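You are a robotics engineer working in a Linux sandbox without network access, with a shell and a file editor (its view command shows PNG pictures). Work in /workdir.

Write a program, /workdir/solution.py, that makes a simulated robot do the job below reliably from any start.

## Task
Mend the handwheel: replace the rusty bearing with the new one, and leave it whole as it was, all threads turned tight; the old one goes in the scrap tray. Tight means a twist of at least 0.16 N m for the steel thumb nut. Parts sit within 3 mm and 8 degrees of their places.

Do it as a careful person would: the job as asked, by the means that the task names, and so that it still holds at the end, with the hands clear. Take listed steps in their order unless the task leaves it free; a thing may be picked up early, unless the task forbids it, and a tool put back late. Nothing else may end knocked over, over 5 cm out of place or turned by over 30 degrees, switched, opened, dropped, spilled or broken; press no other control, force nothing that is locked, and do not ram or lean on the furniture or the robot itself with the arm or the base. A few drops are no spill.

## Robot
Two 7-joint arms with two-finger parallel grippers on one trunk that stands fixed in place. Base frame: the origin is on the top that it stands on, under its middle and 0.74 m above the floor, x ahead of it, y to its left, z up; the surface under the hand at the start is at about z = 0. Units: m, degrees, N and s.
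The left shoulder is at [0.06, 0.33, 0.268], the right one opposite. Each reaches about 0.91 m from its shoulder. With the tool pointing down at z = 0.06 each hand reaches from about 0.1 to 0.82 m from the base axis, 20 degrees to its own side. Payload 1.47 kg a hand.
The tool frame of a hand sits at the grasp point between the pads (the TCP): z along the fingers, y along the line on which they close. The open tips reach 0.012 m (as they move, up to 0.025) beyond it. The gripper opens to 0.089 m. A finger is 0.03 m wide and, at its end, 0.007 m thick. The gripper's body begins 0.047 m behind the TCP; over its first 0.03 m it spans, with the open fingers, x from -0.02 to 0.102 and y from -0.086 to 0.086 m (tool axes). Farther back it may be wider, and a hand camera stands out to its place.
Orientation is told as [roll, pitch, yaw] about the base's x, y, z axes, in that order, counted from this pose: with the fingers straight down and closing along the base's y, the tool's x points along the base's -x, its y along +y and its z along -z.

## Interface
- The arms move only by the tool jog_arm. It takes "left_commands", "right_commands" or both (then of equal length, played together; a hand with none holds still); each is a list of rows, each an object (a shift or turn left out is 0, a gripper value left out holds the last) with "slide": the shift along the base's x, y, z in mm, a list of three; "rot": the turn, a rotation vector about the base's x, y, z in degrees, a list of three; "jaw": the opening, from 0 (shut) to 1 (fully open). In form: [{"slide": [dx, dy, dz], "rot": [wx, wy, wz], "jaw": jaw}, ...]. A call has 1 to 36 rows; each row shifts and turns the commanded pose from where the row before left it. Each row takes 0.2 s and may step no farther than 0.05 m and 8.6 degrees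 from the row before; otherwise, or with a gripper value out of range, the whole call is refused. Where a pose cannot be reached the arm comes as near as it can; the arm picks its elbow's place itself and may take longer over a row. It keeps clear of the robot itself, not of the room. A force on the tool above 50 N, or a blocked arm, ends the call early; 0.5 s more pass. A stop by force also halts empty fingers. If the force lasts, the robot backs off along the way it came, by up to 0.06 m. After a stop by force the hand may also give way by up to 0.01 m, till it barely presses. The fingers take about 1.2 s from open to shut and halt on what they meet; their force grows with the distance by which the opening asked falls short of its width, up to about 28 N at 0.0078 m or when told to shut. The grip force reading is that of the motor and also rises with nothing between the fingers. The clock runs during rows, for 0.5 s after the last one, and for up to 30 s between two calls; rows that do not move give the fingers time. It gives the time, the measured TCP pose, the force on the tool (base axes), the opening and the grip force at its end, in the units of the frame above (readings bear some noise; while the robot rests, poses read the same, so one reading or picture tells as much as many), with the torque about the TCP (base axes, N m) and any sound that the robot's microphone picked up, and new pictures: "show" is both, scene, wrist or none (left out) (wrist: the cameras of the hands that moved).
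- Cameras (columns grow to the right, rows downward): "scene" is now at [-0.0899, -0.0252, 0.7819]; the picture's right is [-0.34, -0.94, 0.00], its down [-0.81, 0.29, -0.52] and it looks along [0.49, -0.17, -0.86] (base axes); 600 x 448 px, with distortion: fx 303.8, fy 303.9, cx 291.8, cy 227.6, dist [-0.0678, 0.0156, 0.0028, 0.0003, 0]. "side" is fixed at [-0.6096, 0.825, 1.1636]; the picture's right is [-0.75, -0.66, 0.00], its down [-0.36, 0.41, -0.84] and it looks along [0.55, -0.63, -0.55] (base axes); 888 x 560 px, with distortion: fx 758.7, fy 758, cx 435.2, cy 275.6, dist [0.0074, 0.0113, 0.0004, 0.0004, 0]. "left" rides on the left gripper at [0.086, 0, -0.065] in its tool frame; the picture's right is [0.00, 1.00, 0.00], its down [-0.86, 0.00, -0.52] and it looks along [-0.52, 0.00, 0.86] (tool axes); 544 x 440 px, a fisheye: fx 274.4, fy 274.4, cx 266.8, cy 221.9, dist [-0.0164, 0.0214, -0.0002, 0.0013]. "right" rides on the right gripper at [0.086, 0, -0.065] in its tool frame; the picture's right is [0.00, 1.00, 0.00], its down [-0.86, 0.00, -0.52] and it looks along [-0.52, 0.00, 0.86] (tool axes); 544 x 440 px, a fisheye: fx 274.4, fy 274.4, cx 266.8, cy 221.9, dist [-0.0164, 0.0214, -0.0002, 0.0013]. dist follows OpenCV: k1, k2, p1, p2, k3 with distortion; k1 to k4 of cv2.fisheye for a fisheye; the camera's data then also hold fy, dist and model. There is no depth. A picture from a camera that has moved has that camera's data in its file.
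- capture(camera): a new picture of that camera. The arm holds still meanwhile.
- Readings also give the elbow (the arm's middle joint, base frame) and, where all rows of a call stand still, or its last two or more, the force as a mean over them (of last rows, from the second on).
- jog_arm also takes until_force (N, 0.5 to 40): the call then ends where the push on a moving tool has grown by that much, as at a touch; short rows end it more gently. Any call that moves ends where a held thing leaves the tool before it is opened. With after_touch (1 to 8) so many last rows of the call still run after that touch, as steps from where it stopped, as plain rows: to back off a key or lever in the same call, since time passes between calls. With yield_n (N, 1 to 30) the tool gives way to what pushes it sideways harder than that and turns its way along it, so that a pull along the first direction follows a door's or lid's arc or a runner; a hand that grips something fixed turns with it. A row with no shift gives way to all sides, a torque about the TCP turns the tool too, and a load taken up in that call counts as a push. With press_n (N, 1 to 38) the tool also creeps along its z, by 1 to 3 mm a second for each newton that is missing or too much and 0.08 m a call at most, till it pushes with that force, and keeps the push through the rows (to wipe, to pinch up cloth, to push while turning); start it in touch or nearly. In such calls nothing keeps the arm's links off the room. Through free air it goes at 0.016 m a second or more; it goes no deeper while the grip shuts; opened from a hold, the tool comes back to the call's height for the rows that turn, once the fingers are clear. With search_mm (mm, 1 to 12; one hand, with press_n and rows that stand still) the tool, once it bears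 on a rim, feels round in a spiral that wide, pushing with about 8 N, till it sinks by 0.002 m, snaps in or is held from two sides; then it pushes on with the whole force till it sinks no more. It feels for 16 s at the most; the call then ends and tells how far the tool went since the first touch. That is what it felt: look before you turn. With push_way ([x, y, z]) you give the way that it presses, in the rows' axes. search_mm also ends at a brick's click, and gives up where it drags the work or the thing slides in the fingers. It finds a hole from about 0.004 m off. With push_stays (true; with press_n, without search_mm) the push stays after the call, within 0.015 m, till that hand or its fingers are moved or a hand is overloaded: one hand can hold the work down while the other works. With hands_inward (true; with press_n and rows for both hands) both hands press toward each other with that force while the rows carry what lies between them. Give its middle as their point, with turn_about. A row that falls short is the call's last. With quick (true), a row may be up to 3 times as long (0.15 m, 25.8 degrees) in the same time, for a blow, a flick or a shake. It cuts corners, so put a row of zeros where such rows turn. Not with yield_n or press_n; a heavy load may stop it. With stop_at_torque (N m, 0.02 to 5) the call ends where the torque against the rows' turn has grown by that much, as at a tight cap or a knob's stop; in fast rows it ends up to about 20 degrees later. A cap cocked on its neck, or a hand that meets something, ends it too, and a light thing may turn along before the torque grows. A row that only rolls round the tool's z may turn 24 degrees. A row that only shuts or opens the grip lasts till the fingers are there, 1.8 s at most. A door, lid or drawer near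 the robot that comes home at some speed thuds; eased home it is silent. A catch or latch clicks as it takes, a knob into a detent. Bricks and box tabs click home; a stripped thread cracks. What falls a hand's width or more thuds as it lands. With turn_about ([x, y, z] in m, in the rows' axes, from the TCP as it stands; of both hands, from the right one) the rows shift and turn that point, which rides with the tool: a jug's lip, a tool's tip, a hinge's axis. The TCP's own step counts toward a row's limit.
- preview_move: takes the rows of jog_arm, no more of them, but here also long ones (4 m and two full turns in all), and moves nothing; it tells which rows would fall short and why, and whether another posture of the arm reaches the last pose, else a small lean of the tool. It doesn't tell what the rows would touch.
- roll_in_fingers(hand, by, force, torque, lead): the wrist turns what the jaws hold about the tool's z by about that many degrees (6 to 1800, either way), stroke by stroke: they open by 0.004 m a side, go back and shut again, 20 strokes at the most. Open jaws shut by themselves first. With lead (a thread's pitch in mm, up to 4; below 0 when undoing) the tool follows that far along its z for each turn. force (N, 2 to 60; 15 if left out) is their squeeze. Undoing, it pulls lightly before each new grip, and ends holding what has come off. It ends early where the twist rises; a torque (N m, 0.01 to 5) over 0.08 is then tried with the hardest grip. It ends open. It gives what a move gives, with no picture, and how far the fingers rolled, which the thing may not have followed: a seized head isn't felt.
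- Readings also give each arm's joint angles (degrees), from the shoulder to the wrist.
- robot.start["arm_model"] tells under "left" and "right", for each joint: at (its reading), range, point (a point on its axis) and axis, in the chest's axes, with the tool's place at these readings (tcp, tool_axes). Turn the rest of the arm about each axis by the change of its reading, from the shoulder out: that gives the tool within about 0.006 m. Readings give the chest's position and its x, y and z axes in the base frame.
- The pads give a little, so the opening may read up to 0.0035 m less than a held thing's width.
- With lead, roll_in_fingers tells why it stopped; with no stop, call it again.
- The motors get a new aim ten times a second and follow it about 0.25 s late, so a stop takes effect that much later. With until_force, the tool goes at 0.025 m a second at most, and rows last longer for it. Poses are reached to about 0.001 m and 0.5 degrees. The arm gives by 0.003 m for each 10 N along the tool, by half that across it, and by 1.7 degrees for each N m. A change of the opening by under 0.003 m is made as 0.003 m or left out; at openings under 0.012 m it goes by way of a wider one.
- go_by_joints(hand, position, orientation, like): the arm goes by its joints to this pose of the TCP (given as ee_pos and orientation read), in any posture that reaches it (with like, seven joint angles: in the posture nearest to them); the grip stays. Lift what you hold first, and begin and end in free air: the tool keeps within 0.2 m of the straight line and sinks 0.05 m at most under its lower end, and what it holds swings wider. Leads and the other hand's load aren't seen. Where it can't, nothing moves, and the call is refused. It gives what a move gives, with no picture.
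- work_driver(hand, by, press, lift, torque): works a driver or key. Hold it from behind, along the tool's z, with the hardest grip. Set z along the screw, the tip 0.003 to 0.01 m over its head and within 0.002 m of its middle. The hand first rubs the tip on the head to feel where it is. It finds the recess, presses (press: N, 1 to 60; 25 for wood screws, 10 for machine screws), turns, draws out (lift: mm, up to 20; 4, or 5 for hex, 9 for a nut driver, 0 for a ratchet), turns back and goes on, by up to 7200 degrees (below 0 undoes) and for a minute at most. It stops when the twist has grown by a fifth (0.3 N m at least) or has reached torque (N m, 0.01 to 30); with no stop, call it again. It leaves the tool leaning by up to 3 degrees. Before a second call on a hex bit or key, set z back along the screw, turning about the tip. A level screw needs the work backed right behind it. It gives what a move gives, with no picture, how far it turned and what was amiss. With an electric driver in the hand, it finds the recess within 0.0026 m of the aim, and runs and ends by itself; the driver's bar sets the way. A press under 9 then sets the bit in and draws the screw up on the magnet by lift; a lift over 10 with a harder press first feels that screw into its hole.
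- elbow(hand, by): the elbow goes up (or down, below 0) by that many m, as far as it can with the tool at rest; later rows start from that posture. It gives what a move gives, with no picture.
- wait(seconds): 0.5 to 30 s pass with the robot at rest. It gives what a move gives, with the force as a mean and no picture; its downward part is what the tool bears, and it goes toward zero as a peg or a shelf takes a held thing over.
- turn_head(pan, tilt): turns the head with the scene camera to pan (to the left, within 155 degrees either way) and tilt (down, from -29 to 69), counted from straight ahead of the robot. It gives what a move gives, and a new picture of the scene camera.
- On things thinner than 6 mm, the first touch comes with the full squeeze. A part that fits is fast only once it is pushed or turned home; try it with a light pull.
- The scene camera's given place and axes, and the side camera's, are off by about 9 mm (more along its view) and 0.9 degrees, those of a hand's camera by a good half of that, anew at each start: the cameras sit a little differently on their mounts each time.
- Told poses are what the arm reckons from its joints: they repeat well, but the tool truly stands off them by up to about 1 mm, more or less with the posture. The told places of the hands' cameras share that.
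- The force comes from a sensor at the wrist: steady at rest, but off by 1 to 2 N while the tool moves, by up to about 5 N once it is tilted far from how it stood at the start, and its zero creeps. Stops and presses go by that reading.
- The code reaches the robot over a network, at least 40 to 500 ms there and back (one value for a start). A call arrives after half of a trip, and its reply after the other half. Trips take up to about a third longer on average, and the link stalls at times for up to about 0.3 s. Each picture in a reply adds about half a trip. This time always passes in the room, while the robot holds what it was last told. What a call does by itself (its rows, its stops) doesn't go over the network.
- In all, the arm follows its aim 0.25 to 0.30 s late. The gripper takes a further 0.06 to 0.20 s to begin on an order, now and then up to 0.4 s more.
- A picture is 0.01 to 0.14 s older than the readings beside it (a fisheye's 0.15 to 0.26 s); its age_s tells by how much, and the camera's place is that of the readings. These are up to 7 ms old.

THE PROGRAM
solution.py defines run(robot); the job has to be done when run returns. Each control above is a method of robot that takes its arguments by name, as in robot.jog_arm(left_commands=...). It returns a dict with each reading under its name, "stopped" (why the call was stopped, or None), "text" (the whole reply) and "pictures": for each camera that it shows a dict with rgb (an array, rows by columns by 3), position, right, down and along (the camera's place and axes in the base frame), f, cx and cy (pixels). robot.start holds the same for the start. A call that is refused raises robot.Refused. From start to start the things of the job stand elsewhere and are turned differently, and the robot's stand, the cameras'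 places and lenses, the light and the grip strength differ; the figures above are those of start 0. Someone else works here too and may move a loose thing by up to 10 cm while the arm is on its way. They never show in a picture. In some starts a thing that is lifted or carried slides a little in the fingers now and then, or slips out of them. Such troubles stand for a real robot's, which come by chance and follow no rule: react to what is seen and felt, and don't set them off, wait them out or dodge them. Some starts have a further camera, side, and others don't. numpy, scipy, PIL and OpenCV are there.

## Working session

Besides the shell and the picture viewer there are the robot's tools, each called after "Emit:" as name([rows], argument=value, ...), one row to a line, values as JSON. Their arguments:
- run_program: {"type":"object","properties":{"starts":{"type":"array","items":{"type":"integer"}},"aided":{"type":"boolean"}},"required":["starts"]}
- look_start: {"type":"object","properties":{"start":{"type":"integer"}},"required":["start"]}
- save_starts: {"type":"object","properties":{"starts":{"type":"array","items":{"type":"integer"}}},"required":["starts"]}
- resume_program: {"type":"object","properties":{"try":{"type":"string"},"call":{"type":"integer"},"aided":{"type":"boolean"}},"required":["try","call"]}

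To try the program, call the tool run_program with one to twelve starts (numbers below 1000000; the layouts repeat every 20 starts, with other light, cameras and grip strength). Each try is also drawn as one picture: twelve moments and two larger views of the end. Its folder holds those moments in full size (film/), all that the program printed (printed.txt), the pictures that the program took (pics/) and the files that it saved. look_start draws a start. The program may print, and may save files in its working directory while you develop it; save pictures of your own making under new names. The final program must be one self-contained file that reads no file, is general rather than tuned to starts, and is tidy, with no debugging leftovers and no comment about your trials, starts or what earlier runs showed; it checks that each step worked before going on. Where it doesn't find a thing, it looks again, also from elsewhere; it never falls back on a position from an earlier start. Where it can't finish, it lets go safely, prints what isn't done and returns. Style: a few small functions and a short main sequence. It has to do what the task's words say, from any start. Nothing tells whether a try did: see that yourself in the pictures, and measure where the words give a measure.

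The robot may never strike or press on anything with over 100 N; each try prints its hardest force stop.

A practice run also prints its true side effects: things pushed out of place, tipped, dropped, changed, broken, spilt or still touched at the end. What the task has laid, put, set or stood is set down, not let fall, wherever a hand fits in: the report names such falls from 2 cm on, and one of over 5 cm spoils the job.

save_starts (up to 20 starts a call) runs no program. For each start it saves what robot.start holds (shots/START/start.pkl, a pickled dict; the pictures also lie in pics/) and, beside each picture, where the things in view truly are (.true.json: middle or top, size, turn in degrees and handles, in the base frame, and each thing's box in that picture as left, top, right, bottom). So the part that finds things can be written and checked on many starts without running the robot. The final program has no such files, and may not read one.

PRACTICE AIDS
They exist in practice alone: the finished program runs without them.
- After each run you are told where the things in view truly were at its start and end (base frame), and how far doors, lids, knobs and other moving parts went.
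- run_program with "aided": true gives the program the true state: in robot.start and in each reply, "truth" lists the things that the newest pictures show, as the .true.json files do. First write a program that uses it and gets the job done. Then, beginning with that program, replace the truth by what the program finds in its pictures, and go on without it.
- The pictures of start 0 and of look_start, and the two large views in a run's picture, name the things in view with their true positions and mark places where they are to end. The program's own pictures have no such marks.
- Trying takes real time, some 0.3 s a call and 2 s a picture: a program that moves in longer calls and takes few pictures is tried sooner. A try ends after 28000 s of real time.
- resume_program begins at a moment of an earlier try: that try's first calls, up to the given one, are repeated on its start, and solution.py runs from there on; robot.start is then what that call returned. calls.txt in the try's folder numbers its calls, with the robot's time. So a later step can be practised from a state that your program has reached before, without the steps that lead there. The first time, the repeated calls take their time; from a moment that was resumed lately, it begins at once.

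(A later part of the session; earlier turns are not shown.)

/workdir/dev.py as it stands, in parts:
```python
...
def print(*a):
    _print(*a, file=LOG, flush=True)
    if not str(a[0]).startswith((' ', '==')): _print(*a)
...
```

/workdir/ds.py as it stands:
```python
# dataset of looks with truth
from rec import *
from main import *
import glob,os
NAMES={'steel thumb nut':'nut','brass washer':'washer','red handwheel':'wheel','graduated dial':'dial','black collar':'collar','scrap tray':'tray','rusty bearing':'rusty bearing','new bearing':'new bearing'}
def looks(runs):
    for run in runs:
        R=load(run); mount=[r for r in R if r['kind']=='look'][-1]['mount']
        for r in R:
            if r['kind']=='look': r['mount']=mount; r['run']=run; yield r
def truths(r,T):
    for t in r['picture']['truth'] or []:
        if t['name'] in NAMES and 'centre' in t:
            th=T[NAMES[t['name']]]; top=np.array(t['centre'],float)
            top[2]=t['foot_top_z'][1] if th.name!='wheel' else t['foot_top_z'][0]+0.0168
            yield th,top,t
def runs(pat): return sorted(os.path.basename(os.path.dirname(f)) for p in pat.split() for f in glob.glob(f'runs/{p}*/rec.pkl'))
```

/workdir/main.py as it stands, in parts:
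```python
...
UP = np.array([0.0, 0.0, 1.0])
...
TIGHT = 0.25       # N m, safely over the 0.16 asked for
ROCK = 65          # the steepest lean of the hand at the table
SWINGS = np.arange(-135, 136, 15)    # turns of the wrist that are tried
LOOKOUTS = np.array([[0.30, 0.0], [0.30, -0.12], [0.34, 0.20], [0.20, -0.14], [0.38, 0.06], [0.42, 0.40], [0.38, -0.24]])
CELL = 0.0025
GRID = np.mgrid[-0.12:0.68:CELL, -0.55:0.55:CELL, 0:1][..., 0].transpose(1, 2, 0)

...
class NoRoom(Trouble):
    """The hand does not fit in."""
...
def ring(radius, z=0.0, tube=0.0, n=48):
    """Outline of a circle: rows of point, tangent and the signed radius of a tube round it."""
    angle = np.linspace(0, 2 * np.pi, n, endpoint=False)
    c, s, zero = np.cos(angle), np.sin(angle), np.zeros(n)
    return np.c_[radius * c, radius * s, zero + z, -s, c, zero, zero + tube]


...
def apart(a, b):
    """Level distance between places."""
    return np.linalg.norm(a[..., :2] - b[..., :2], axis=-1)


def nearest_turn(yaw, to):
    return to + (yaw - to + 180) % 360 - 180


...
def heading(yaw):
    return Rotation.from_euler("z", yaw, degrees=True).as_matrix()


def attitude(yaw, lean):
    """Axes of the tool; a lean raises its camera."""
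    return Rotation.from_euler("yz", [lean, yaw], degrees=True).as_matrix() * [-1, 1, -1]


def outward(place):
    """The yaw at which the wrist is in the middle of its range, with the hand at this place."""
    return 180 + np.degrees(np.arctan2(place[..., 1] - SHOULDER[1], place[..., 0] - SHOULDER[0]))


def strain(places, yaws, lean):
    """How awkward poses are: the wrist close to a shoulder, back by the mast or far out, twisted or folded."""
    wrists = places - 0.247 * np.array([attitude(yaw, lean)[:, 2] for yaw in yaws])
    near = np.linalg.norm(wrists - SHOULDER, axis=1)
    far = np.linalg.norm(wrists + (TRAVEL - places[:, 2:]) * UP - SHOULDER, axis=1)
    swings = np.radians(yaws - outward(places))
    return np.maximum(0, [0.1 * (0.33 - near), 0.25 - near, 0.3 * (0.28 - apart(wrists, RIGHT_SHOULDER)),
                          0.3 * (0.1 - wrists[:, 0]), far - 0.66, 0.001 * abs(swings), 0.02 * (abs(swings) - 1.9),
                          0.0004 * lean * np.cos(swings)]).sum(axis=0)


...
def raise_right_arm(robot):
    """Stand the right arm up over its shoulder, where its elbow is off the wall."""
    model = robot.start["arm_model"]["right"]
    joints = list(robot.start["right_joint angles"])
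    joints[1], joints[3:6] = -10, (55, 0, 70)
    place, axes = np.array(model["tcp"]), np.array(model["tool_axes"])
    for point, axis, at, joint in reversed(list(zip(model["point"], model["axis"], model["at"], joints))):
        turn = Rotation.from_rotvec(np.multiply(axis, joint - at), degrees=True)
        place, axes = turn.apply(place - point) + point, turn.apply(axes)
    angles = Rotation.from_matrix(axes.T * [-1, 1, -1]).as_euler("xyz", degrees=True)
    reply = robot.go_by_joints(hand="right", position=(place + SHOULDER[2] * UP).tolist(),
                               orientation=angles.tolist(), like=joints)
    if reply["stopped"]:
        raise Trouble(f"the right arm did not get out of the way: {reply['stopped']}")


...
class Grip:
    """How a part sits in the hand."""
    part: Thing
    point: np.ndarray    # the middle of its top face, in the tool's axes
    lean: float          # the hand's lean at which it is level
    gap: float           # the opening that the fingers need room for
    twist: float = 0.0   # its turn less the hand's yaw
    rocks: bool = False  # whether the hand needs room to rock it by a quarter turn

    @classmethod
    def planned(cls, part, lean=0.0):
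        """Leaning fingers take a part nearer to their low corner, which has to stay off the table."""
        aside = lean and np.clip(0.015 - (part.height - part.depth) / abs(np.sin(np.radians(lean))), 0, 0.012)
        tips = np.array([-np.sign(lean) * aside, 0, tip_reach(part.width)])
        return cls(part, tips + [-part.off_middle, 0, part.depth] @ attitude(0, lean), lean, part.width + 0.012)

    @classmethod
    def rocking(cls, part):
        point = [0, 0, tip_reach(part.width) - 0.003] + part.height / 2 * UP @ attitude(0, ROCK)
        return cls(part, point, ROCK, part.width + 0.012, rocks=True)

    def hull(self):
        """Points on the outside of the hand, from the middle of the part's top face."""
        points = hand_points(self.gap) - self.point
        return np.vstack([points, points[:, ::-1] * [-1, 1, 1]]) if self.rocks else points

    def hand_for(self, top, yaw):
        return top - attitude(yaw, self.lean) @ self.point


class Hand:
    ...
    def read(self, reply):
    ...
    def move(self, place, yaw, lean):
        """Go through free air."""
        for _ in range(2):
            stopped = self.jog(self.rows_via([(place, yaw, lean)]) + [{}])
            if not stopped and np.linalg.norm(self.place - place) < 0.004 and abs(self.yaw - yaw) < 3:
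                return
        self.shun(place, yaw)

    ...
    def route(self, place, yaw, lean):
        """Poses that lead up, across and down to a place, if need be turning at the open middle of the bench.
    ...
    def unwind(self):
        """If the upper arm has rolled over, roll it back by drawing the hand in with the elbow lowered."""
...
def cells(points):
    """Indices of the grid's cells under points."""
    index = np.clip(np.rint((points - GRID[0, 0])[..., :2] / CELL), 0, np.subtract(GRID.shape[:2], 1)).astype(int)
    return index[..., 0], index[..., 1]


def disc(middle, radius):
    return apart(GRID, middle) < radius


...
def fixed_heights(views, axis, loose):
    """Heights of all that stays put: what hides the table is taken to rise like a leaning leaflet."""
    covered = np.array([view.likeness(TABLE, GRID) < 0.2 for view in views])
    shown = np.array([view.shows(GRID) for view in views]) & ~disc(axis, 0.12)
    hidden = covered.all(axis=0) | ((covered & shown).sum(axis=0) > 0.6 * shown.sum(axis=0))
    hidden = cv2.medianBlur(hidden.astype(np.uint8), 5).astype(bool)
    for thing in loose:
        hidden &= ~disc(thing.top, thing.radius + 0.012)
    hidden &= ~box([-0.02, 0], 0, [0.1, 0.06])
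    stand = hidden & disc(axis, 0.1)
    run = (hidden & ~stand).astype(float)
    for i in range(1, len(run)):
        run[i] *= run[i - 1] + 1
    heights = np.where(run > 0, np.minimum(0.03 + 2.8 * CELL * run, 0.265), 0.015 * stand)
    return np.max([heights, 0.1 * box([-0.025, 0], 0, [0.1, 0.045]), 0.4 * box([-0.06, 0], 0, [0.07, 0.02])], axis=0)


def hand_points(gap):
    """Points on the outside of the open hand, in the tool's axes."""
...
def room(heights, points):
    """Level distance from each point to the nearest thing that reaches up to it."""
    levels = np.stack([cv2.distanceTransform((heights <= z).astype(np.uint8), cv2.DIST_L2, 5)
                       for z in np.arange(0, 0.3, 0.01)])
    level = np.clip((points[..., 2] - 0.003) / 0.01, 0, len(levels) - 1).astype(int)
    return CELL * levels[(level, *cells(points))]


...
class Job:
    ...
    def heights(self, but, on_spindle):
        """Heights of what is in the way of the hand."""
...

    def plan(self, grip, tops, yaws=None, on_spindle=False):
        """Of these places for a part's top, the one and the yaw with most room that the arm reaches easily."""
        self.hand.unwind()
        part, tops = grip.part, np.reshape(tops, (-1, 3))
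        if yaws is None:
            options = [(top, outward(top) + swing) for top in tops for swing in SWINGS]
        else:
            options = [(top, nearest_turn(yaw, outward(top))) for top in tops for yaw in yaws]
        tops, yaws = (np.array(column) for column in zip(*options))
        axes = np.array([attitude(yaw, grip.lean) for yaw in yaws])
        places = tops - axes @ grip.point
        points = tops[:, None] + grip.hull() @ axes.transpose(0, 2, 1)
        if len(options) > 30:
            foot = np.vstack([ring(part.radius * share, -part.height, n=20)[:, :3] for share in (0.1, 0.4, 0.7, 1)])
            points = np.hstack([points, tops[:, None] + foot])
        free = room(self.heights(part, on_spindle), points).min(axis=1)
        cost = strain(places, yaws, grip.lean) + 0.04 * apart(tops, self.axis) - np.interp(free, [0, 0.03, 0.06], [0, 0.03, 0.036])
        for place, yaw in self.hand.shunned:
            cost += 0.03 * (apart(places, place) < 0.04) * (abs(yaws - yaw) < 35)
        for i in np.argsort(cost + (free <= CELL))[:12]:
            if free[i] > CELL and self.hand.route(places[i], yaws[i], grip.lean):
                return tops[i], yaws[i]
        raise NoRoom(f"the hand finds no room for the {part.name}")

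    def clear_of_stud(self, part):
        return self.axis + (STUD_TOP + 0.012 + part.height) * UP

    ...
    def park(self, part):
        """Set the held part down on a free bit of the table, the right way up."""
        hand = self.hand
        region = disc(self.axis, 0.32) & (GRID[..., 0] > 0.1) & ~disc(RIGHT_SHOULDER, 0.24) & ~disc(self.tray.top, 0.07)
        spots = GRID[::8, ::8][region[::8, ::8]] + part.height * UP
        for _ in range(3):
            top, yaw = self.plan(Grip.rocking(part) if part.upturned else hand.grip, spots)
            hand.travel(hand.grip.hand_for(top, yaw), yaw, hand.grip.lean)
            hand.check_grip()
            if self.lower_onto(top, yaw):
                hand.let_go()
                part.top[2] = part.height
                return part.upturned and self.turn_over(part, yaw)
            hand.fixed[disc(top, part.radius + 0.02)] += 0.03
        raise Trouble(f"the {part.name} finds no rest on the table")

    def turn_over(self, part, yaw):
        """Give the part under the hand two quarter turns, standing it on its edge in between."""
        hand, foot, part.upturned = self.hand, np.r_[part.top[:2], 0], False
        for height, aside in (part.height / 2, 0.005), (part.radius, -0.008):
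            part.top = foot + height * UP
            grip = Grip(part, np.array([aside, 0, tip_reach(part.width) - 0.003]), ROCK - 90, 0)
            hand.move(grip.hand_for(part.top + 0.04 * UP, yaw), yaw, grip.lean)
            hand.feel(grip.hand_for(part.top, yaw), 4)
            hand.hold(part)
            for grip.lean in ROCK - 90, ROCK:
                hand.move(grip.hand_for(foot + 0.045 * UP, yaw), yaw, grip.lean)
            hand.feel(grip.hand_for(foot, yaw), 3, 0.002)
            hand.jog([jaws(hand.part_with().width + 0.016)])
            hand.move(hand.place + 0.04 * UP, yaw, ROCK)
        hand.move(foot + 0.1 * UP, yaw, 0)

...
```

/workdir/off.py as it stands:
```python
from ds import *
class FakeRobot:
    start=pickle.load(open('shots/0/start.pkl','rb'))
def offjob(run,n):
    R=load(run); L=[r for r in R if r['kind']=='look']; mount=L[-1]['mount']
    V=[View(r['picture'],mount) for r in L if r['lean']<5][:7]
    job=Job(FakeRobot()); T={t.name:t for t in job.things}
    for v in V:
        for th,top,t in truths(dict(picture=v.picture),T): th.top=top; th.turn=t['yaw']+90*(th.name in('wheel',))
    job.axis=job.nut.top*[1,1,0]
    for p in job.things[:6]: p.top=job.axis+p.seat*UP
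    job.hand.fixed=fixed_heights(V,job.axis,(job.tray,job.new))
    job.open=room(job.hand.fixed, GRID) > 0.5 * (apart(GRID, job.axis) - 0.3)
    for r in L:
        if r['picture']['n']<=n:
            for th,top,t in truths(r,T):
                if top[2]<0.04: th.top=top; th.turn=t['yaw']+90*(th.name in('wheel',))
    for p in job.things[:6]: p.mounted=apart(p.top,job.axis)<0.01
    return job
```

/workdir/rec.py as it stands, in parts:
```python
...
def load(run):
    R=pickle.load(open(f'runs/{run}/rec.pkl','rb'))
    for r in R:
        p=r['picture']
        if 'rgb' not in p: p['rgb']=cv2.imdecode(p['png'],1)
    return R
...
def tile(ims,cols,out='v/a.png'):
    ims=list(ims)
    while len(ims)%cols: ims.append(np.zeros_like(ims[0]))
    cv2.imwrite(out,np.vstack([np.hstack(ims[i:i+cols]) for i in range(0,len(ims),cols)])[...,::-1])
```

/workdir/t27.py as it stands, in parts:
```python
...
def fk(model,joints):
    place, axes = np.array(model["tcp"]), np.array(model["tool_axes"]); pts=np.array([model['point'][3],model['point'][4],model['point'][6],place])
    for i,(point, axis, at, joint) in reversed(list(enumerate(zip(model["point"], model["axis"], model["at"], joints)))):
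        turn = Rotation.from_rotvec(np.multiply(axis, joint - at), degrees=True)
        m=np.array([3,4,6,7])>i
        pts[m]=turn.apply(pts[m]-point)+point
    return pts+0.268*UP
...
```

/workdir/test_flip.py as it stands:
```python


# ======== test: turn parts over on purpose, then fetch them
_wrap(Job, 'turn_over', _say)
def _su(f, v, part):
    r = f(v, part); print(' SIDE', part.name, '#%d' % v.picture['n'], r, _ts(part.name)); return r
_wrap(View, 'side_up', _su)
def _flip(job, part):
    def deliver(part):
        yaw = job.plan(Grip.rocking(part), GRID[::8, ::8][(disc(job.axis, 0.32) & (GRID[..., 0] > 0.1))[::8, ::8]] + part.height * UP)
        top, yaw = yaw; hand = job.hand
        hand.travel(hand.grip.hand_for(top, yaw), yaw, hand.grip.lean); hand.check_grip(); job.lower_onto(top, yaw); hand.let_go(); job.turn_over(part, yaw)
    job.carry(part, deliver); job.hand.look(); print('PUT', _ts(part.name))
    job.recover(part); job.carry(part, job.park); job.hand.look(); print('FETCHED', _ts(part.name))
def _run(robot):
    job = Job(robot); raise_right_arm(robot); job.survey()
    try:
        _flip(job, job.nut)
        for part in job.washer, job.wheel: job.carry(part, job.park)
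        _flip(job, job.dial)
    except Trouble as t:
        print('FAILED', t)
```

View /workdir/v/a.png

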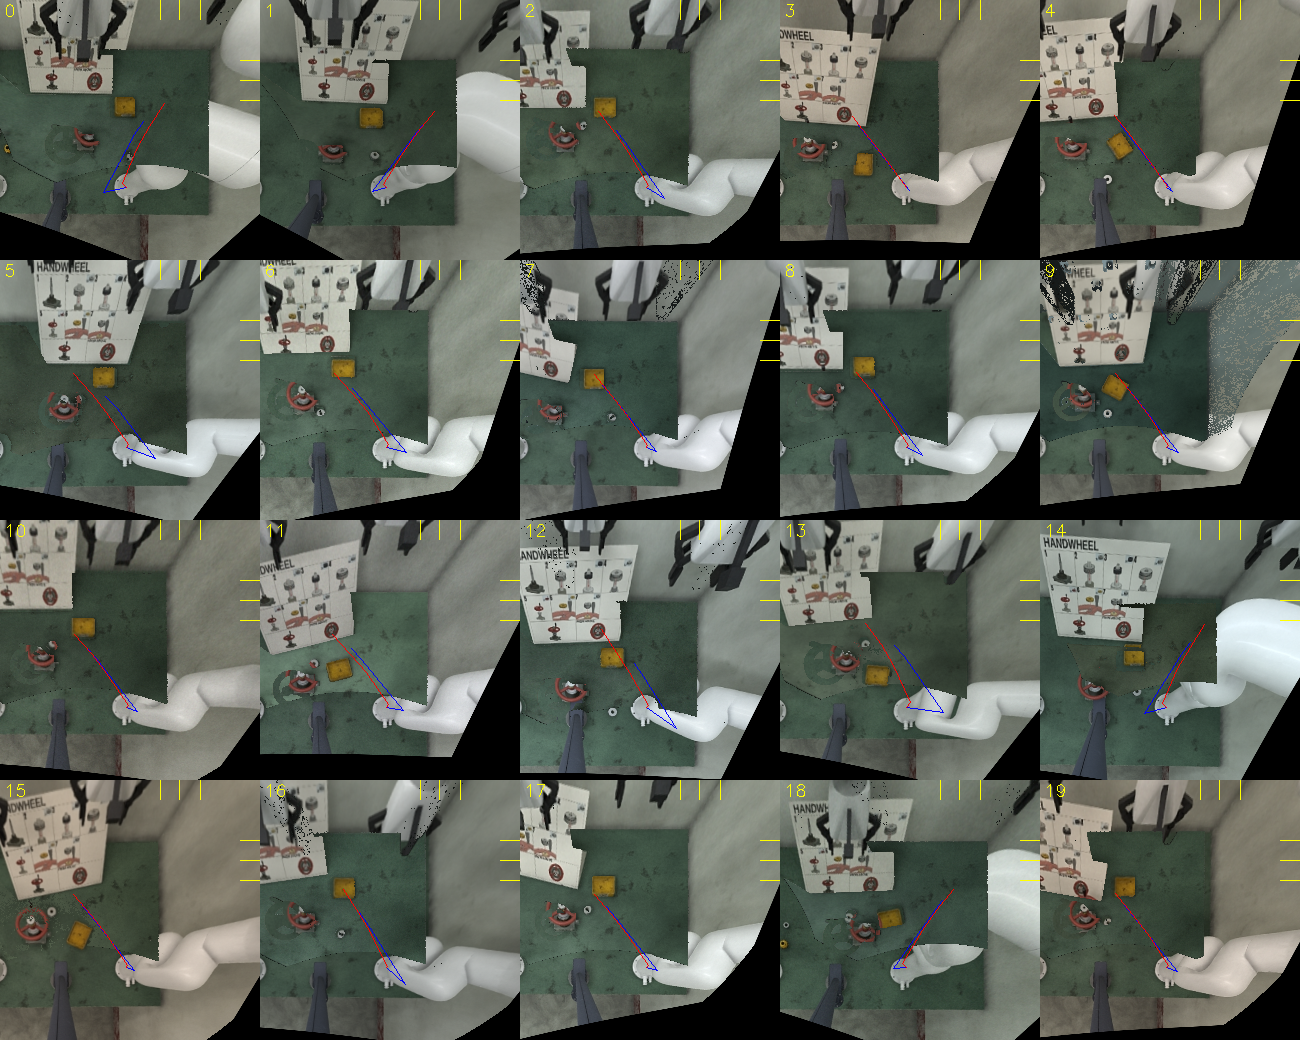

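```bash
cd /workdir && cat > t28.py <<'E'
from t27 import *
for name,pose,clip in ('old',(-10,55,0,70),False),('new',(-10,55,0,70),True),('new2',(-12,48,0,58),True):
  out=[]
  for i in (0,1,14,18,3,12,13):
    s=pickle.load(open('shots/%d/start.pkl'%i,'rb')); J0=np.array(s['right_joint angles']); J=J0.copy(); J[1],J[3:6]=pose[0],pose[1:]
    if clip: J[0]=max(J[0],-J[2])
    P=np.array([fk(s['arm_model']['right'],J0+(J-J0)*t) for t in np.linspace(0,1,11)])
    out.append('%d: x%.2f y%.2f->%.2f z%.2f'%(i,P[...,0].max(),P[0,:,1].min(),P[...,1].min(),P[-1,-1,2]))
  print(name,out)
E
python3 t28.py; for r in 51 46 48; do echo; grep -A26 -m1 "PLAN nut" <(sed -n '/== lift nut/,$p' runs/025_start$r/log.txt) | grep -v GRIP | sed 's/ F\[[^]]*\] M\[[^]]*\]//' | cut -c1-220; done
```

```text
old ['0: x0.49 y-0.42->-0.52 z0.81', '1: x0.46 y-0.52->-0.58 z0.82', '14: x0.50 y-0.45->-0.52 z0.81', '18: x0.47 y-0.51->-0.57 z0.82', '3: x0.44 y-0.35->-0.35 z0.83', '12: x0.45 y-0.48->-0.48 z0.82', '13: x0.50 y-0.52->-0.52 z0.81']
new ['0: x0.53 y-0.42->-0.42 z0.81', '1: x0.53 y-0.52->-0.52 z0.82', '14: x0.54 y-0.45->-0.45 z0.81', '18: x0.53 y-0.51->-0.51 z0.82', '3: x0.44 y-0.35->-0.35 z0.83', '12: x0.45 y-0.48->-0.48 z0.82', '13: x0.50 y-0.52->-0.52 z0.81']
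new2 ['0: x0.52 y-0.42->-0.42 z0.93', '1: x0.53 y-0.52->-0.52 z0.94', '14: x0.53 y-0.45->-0.45 z0.93', '18: x0.53 y-0.51->-0.51 z0.93', '3: x0.45 y-0.35->-0.35 z0.95', '12: x0.43 y-0.48->-0.48 z0.94', '13: x0.51 y-0.52->-0.52 z0.92']

 PLAN nut [0.22   0.27   0.0175] yaw 39 swing -120 3.1s
  #86 189s jog25  p[0.2202, 0.2694, 0.2097] o[-0.1, 0.1, 39.6] g0.0308 J[53, -75, -23, 165, -22, 89, -93] 
  #88 192s jog7  p[0.2198, 0.2697, 0.059] o[0.1, 0.4, 39.1] g0.0308 J[63, -91, -73, 181, -72, 91, -77] 
  #89 196s jog18 until_force=3 p[0.2219, 0.269, 0.0287] o[0.1, 0.4, 39.1] g0.0308 J[64, -98, -90, 181, -89, 98, -76] left hand out of reach, approached as far as the arm can: row 16 (row 16: joint 4 at its end (1 is at t
  #90 197s jog1  jaw0.044 p[0.222, 0.2689, 0.0287] o[0.5, 0.7, 39.2] g0.0444 J[65, -98, -90, 181, -89, 99, -75] 
  #91 200s jog8  p[0.2221, 0.2686, 0.2103] o[-0.3, 0.3, 39.1] g0.0444 J[87, -94, -37, 161, -39, 108, -66] 
== turn_over nut 
  #92 202s jog6  p[0.2193, 0.2658, 0.0932] o[0.3, -20.5, 39.5] g0.0444 J[105, -116, -61, 181, -76, 131, -43] left hand out of reach, approached as far as the arm can: row 5 (row 5: joint 2, 4 at its end (1 is at the shou
  #93 203s jog2  p[0.2195, 0.2651, 0.0911] o[0.3, -21.3, 39.5] g0.0444 J[106, -116, -62, 181, -77, 132, -42] left hand out of reach, approached as far as the arm can: row 1 (row 1: joint 2, 4 at its end (1 is at the shou
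Trying again: the hand did not get to [0.218 0.266 0.07 ].
== recover nut
  #94 205s jog1  jaw0.048 p[0.2195, 0.265, 0.0911] o[0.3, -21.3, 39.5] g0.0484 J[106, -116, -62, 181, -77, 132, -42] 
== search nut
  #96 208s jog9  p[0.2191, 0.265, 0.3109] o[-0.1, -21.2, 39.5] g0.0484 J[119, -81, -21, 146, -38, 129, -42] 
  #97 210s jog8  p[0.3407, 0.2004, 0.3092] o[0.5, 24.8, 65.3] g0.0484 J[116, -97, -46, 129, -46, 109, -35] 
  #98 212s elb0 by=0.2 p[0.3405, 0.2002, 0.3097] o[0.4, 24.7, 65.3] g0.0484 J[78, -55, -49, 134, -14, 82, -72] 
 LOCATE nut #99 [0.2225 0.2675 0.0175] -> [0.2238 0.2685 0.0175] 33.9 m1.00 TRUE [0.222, 0.269, 0.009] yaw 114.0 tilt 0 z [0.0, 0.017]
== reach nut 
  #100 214s jog1  jaw0.048 p[0.3407, 0.1999, 0.31] o[0.4, 24.8, 65.3] g0.0484 J[78, -55, -49, 134, -14, 82, -72] 
 PLAN nut [0.2238 0.2685 0.0175] yaw 219 swing 60 0.8s
  #103 220s jog21  p[0.2248, 0.2682, 0.3096] o[0.0, 0.1, -140.5] g0.0484 J[13, -62, 4, 148, 3, 95, 55] 
  #104 222s jog5  p[0.2234, 0.2686, 0.21] o[-0.1, 0.1, -140.6] g0.0484 J[14, -68, 5, 166, 5, 82, 54] 
 LOCATE nut #105 [0.2238 0.2685 0.0175] -> [0.222  0.269  0.0175] 33.9 m1.00 TRUE [0.222, 0.269, 0.009] yaw 114.0 tilt 0 z [0.0, 0.017]
  #106 225s jog6  p[0.2217, 0.2683, 0.068] o[0.0, 0.0, -140.7] g0.0484 J[60, -81, -63, 181, -63, 80, 100] 
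 LOCATE nut #107 [0.222  0.269  0.0175] -> [0.2222 0.2696 0.0175] 33.9 m1.00 TRUE [0.222, 0.269, 0.009] yaw 114.0 tilt 0 z [0.0, 0.017]
 SIDE nut #107 (False, array([0.2222, 0.2696, 0.0175])) TRUE [0.222, 0.269, 0.009] yaw 114.0 tilt 0 z [0.0, 0.017]

 PLAN nut [0.16   0.19   0.0175] yaw 36 swing -90 3.9s
  #86 179s jog27  p[0.1614, 0.1902, 0.2105] o[-0.2, 0.1, 35.3] g0.0316 J[65, -69, -8, 166, -8, 83, -82] 
  #88 181s jog7  p[0.1604, 0.1901, 0.0592] o[0.0, 0.2, 35.5] g0.0316 J[97, -90, -72, 181, -72, 90, -47] 
  #89 185s jog18 until_force=3 p[0.1614, 0.1888, 0.0298] o[0.1, 0.1, 35.5] g0.0316 J[98, -101, -90, 181, -90, 100, -46] stopped in row 18 (left hand): TOUCH; the commanded pose now lies on the row's line, as far along as
  #90 187s jog1  jaw0.044 p[0.1613, 0.1888, 0.0298] o[0.1, 0.1, 35.5] g0.0436 J[98, -101, -90, 181, -90, 101, -46] 
  #91 189s jog8  p[0.1613, 0.1886, 0.2099] o[0.2, 0.2, 35.6] g0.0436 J[120, -93, -37, 161, -39, 108, -36] 
== turn_over nut 
  #92 191s jog6  p[0.158, 0.1866, 0.0698] o[0.0, -25.0, 35.5] g0.0436 J[132, -63, -59, 174, -64, 90, -16] 
  #93 194s jog14 until_force=4 p[0.158, 0.1867, 0.0313] o[-0.1, -24.9, 35.6] g0.0436 J[136, -55, -71, 175, -74, 81, -12] 
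  #94 196s jog1  jaw0.000 p[0.1579, 0.1867, 0.0313] o[-0.1, -24.9, 35.6] g0.0316 J[136, -55, -71, 175, -74, 81, -12] 
  #95 197s jog3  p[0.1576, 0.1862, 0.0665] o[0.3, -25.1, 35.4] g0.0316 J[132, -62, -60, 174, -65, 89, -16] 
  #96 200s jog13  p[0.179, 0.2017, 0.0496] o[-0.1, 64.8, 35.5] g0.0316 J[79, -97, -112, 152, -48, 89, -94] 
  #97 204s jog23 until_force=3 p[0.1799, 0.2011, 0.0245] o[0.3, 65.2, 35.9] g0.0316 J[81, -98, -116, 150, -51, 88, -96] stopped in row 15 (left hand): TOUCH; the commanded pose now lies on the row's line, as far along as
  #98 205s jog1  jaw0.048 p[0.1799, 0.2011, 0.0245] o[0.3, 65.2, 35.9] g0.0476 J[81, -98, -116, 150, -51, 88, -96] 
  #99 206s jog3  p[0.1792, 0.2013, 0.0644] o[-0.1, 64.7, 35.5] g0.0476 J[79, -97, -110, 153, -46, 90, -93] 
  #100 210s jog13  p[0.1481, 0.1798, 0.0717] o[-0.2, -24.9, 35.8] g0.0476 J[130, -54, -53, 174, -58, 82, -17] 
  #101 213s jog14 until_force=4 p[0.1483, 0.1795, 0.0327] o[-0.2, -24.8, 35.7] g0.0476 J[134, -44, -64, 175, -67, 70, -13] 
  #102 214s jog1  jaw0.000 p[0.1483, 0.1795, 0.0327] o[-0.1, -24.8, 35.7] g0.0312 J[134, -44, -64, 175, -67, 70, -13] 
  #103 215s jog2  p[0.1479, 0.1795, 0.0611] o[0.3, -25.1, 35.4] g0.0312 J[131, -51, -56, 174, -60, 79, -16] 
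  #104 219s jog13  p[0.1748, 0.1991, 0.0606] o[-0.3, 64.9, 35.5] g0.0312 J[79, -96, -111, 154, -46, 88, -94] 
  #105 223s jog23 until_force=3 p[0.1745, 0.1984, 0.0256] o[-0.2, 64.9, 35.5] g0.0312 J[81, -96, -117, 151, -51, 86, -96] stopped in row 21 (left hand): TOUCH; the commanded pose now lies on the row's line, as far along 
  #106 225s jog1  jaw0.048 p[0.1745, 0.1984, 0.0256] o[-0.2, 64.9, 35.5] g0.0484 J[81, -96, -117, 151, -51, 86, -96] 
  #107 226s jog3  p[0.1747, 0.1986, 0.0658] o[-0.2, 64.8, 35.5] g0.0484 J[79, -95, -110, 154, -45, 88, -94] 
  #108 229s jog10  p[0.1612, 0.1884, 0.0996] o[0.1, -0.1, 35.5] g0.0484 J[95, -83, -52, 178, -52, 84, -51] 
PUT 
== recover nut

 PLAN nut [0.16   0.19   0.0175] yaw 36 swing -90 3.7s
  #86 175s jog27  p[0.1597, 0.1895, 0.2097] o[0.2, 0.1, 35.4] g0.0317 J[65, -69, -8, 166, -7, 83, -82] 
  #88 177s jog7  p[0.1598, 0.1906, 0.0598] o[-0.2, 0.4, 35.4] g0.0317 J[97, -95, -74, 181, -74, 95, -46] 
  #89 181s jog18 until_force=3 p[0.1607, 0.1882, 0.0361] o[-0.1, 0.4, 35.5] g0.0317 J[98, -106, -90, 181, -89, 105, -45] left hand out of reach, approached as far as the arm can: row 13 (row 13: joint 4 at its end (1 is 
  #91 182s jog1  jaw0.044 p[0.1607, 0.1881, 0.0361] o[-0.1, 0.4, 35.5] g0.0439 J[98, -106, -90, 181, -89, 105, -45] 
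  #92 184s jog7  p[0.16, 0.1881, 0.21] o[0.1, 0.6, 35.5] g0.0439 J[120, -93, -37, 161, -39, 107, -37] 
== turn_over nut 
  #93 186s jog6  p[0.1572, 0.1857, 0.0706] o[0.3, -25.2, 35.5] g0.0439 J[132, -62, -58, 174, -63, 89, -16] 
  #94 189s jog14 until_force=4 p[0.1577, 0.1865, 0.03] o[0.2, -25.1, 35.6] g0.0439 J[136, -53, -71, 175, -74, 80, -12] 
  #95 191s jog1  jaw0.000 p[0.1578, 0.1864, 0.03] o[0.2, -25.1, 35.6] g0.0317 J[136, -53, -71, 175, -74, 80, -12] 
  #96 192s jog3  p[0.1569, 0.1853, 0.0667] o[0.2, -25.1, 35.6] g0.0317 J[132, -61, -60, 174, -64, 88, -16] 
  #97 196s jog13  p[0.1786, 0.201, 0.0503] o[-0.4, 65.2, 35.4] g0.0317 J[79, -97, -112, 152, -48, 89, -94] 
  #98 199s jog23 until_force=3 p[0.1783, 0.2008, 0.0241] o[-0.3, 65.2, 35.5] g0.0317 J[80, -97, -116, 150, -51, 87, -96] stopped in row 15 (left hand): TOUCH; the commanded pose now lies on the row's line, as far along a
  #99 200s jog1  jaw0.048 p[0.1783, 0.2008, 0.0241] o[-0.3, 65.2, 35.5] g0.0481 J[80, -97, -116, 150, -51, 87, -96] 
  #100 202s jog3  p[0.1785, 0.2006, 0.0641] o[-0.4, 64.9, 35.1] g0.0481 J[79, -96, -110, 153, -45, 89, -93] 
  #101 205s jog13  p[0.1479, 0.1791, 0.0728] o[-0.1, -24.9, 35.8] g0.0481 J[129, -53, -52, 174, -57, 81, -18] 
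  #102 208s jog14 until_force=4 p[0.1471, 0.1795, 0.0321] o[0.0, -24.9, 35.7] g0.0481 J[133, -42, -63, 175, -66, 69, -13] 
  #103 210s jog1  jaw0.000 p[0.1479, 0.1797, 0.032] o[0.0, -24.8, 35.7] g0.0311 J[133, -42, -63, 175, -66, 69, -13] 
  #104 211s jog2  p[0.147, 0.1783, 0.0608] o[-0.2, -25.3, 35.6] g0.0311 J[131, -50, -55, 174, -60, 78, -16] 
  #105 214s jog13  p[0.1736, 0.1974, 0.0605] o[0.0, 65.0, 35.5] g0.0311 J[80, -95, -111, 154, -46, 88, -94] 
  #106 219s jog23 until_force=3 p[0.1728, 0.197, 0.0242] o[0.0, 65.0, 35.4] g0.0311 J[81, -95, -117, 151, -51, 86, -97] stopped in row 22 (left hand): TOUCH; the commanded pose now lies on the row's line, as far along as
  #107 220s jog1  jaw0.048 p[0.1728, 0.197, 0.0242] o[0.0, 65.0, 35.4] g0.0481 J[81, -95, -117, 151, -51, 86, -97] 
  #108 221s jog3  p[0.1732, 0.1981, 0.0643] o[-0.1, 64.9, 35.4] g0.0484 J[80, -94, -110, 154, -45, 88, -94] 
  #109 224s jog10  p[0.1609, 0.188, 0.0996] o[-0.2, 0.2, 35.7] g0.0481 J[94, -83, -52, 179, -52, 84, -51] 
PUT TRUE [0.119, 0.173, 0.009] yaw -9.0 tilt 0 z [0.0, 0.017]
```

```bash
cd /workdir && cat > t28.py <<'E'
from t27 import *
for pose in (0,-22,0,52,0,65),(0,-25,0,55,0,70),(10,-25,0,55,0,70):
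  out=[]
  for i in range(20):
    s=pickle.load(open('shots/%d/start.pkl'%i,'rb')); J0=np.array(s['right_joint angles']); J=J0.copy(); J[:6]=pose
    P=np.array([fk(s['arm_model']['right'],J0+(J-J0)*t) for t in np.linspace(0,1,11)])
    out.append((P[...,0].max(),P[...,1].min()-P[0,:,1].min(),P[...,0].min()))
  print(pose,np.max(out,0).round(3),np.min(out,0).round(3),P[-1].round(2).tolist())
E
python3 t28.py
python3 - <<'E'
s=open('/workdir/main.py').read()
def rep(a,b):
    global s
    assert s.count(a)==1,(s.count(a),a)
    s=s.replace(a,b)
rep('''    """Stand the right arm up over its shoulder, where its elbow is off the wall."""''','''    """Stand the right arm up over its shoulder, facing straight ahead, where it is off the walls."""''')
rep('''    joints = list(robot.start["right_joint angles"])
    joints[1], joints[3:6] = -10, (55, 0, 70)
''','''    joints = [0, -25, 0, 55, 0, 70, robot.start["right_joint angles"][6]]
''')
rep('''    rocks: bool = False  # whether the hand needs room to rock it by a quarter turn
''','')
a=s.index('    @classmethod\n    def rocking'); b=s.index('    def hand_for(self')
s=s[:a]+s[b:]
a=s.index('    def plan(self'); b=s.index('    def clear_of_stud')
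s=s[:a]+'''    def plan(self, grip, tops, yaws=None, on_spindle=False, leans=()):
        """Of these places for a part's top, the one and the yaw with most room that the arm reaches easily."""
        self.hand.unwind()
        part, tops, leans = grip.part, np.reshape(tops, (-1, 3)), (grip.lean, *leans)
        hull = [(hand_points(grip.gap) - grip.point) @ attitude(0, lean).T for lean in leans]
        if len(tops) > 1:
            hull += [ring(part.radius * share, -part.height, n=20)[:, :3] for share in (0.1, 0.4, 0.7, 1)]
        if yaws is None:
            options = [(top, outward(top) + swing) for top in tops for swing in SWINGS]
        else:
            options = [(top, nearest_turn(yaw, outward(top))) for top in tops for yaw in yaws]
        tops, yaws = (np.array(column) for column in zip(*options))
        places = grip.hand_for(tops, yaws)
        free = room(self.heights(part, on_spindle), tops[:, None] + np.vstack(hull) @ heading(-yaws)).min(axis=1)
        cost = np.max([strain(places, yaws, lean) for lean in leans], axis=0) + 0.04 * apart(tops, self.axis)
        cost -= np.interp(free, [0, 0.03, 0.06], [0, 0.03, 0.036])
        for place, yaw in self.hand.shunned:
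            cost += 0.03 * (apart(places, place) < 0.04) * (abs(yaws - yaw) < 35)
        for i in np.argsort(cost + (free <= CELL))[:12]:
            if free[i] > CELL and all(self.hand.route(places[i], yaws[i], lean) for lean in leans):
                return tops[i], yaws[i]
        raise NoRoom(f"the hand finds no room for the {part.name}")

'''+s[b:]
rep('''    return Rotation.from_euler("z", yaw, degrees=True).as_matrix()
''','''    return Rotation.from_rotvec(np.multiply.outer(yaw, UP), degrees=True).as_matrix()
''')
rep('''    return Rotation.from_euler("yz", [lean, yaw], degrees=True).as_matrix() * [-1, 1, -1]
''','''    return heading(yaw) @ Rotation.from_rotvec([0, lean, 0], degrees=True).as_matrix() * [-1, 1, -1]
''')
rep('''np.array([attitude(yaw, lean)[:, 2] for yaw in yaws])''','''attitude(yaws, lean)[..., 2]''')
rep('''self.plan(Grip.rocking(part) if part.upturned else hand.grip, spots)''','''self.plan(hand.grip, spots, leans=ROCK if part.upturned else ())''')
rep('''ROCK = 65          # the steepest lean of the hand at the table
''','''ROCK = -25, 65     # leans of the hand that give a part a quarter turn
''')
rep('''0.003]), ROCK - 90, 0)''','''0.003]), ROCK[0], 0)''')
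rep('''for grip.lean in ROCK - 90, ROCK:''','''for grip.lean in ROCK:''')
rep('''hand.move(hand.place + 0.04 * UP, yaw, ROCK)''','''hand.move(hand.place + 0.04 * UP, yaw, grip.lean)''')
rep('''    return np.max([heights, 0.1 * box''','''    heights[(hidden.mean(axis=1) > 0.95) & (GRID[:, 0, 0] > axis[0])] = 0.4
    return np.max([heights, 0.1 * box''')
rep('''    """Heights of all that stays put: what hides the table is taken to rise like a leaning leaflet."""''','''    """Heights of all that stays put: what hides the table rises like a leaning leaflet, or as a wall if right across."""''')
rep('-0.12:0.68:CELL','-0.12:0.76:CELL')
open('/workdir/main.py','w').write(s)
t=open('/workdir/test_flip.py').read()
t=t.replace("job.plan(Grip.rocking(part), GRID[::8, ::8][(disc(job.axis, 0.32) & (GRID[..., 0] > 0.1))[::8, ::8]] + part.height * UP)","job.plan(job.hand.grip, GRID[::8, ::8][(disc(job.axis, 0.32) & (GRID[..., 0] > 0.1))[::8, ::8]] + part.height * UP, leans=ROCK)")
open('/workdir/test_flip.py','w').write(t)
E
cd /workdir; cat > t29.py <<'E'
from off import *
import time
ims=[]
for run in '023_start52','023_start51','023_start43','023_start46','023_start53','018_start41':
    job=offjob(run,90); part=job.nut; job.hand.route=lambda *a:True
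    spots=GRID[::8, ::8][(disc(job.axis, 0.32) & (GRID[..., 0] > 0.1))[::8, ::8]] + part.height * UP
    t=time.time(); top,yaw=job.plan(Grip.planned(part),spots,leans=ROCK); print(run,top,yaw-outward(top),time.time()-t,[strain(top[None],np.array([yaw]),l) for l in (-25,0,65)])
    H=job.heights(part,False)
    im=cv2.applyColorMap(np.uint8(np.sqrt(np.clip(H/0.4,0,1))*255),cv2.COLORMAP_JET)[...,::-1].copy(); im[~job.open]//=2; im[disc(top,0.01)]=255
    for l in ROCK: im[cells(top+(hand_points(0.04)-Grip.planned(part).point)@attitude(yaw,l).T)]=255
    ims.append(im[::-1,::-1])
tile(ims,3)
E
python3 t29.py
```

```text
(0, -22, 0, 52, 0, 65) [ 0.496  0.    -0.001] [ 0.391 -0.002 -0.056] [[-0.0, -0.33, 0.56], [0.1, -0.33, 0.89], [0.21, -0.33, 0.96], [0.36, -0.33, 0.95]]
(0, -25, 0, 55, 0, 70) [ 0.483  0.    -0.016] [ 0.378 -0.005 -0.059] [[-0.02, -0.33, 0.56], [0.09, -0.33, 0.89], [0.2, -0.33, 0.95], [0.34, -0.33, 0.92]]
(10, -25, 0, 55, 0, 70) [ 0.471  0.    -0.015] [ 0.373 -0.007 -0.054] [[-0.02, -0.34, 0.56], [0.09, -0.33, 0.89], [0.19, -0.31, 0.95], [0.34, -0.28, 0.92]]
023_start52 [0.28   0.21   0.0175] -90.0 1.127709150314331 [array([0.00729326]), array([0.00950842]), array([0.0015708])]
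023_start51 [ 0.34   -0.17    0.0175] 30.0 1.1868658065795898 [array([0.026393]), array([0.0005236]), array([0.02304026])]
023_start43 [0.32   0.33   0.0175] -105.0 1.5465590953826904 [array([0.01189484]), array([0.00883024]), array([0.0018326])]
023_start46 [0.42   0.35   0.0175] 90.0 1.680727243423462 [array([0.0015708]), array([0.0015708]), array([0.0015708])]
023_start53 [0.26   0.15   0.0175] -90.0 1.7810797691345215 [array([0.00558694]), array([0.00766127]), array([0.0015708])]
018_start41 [0.38   0.11   0.0175] -90.0 1.6371455192565918 [array([0.0015708]), array([0.0015708]), array([0.0015708])]
```

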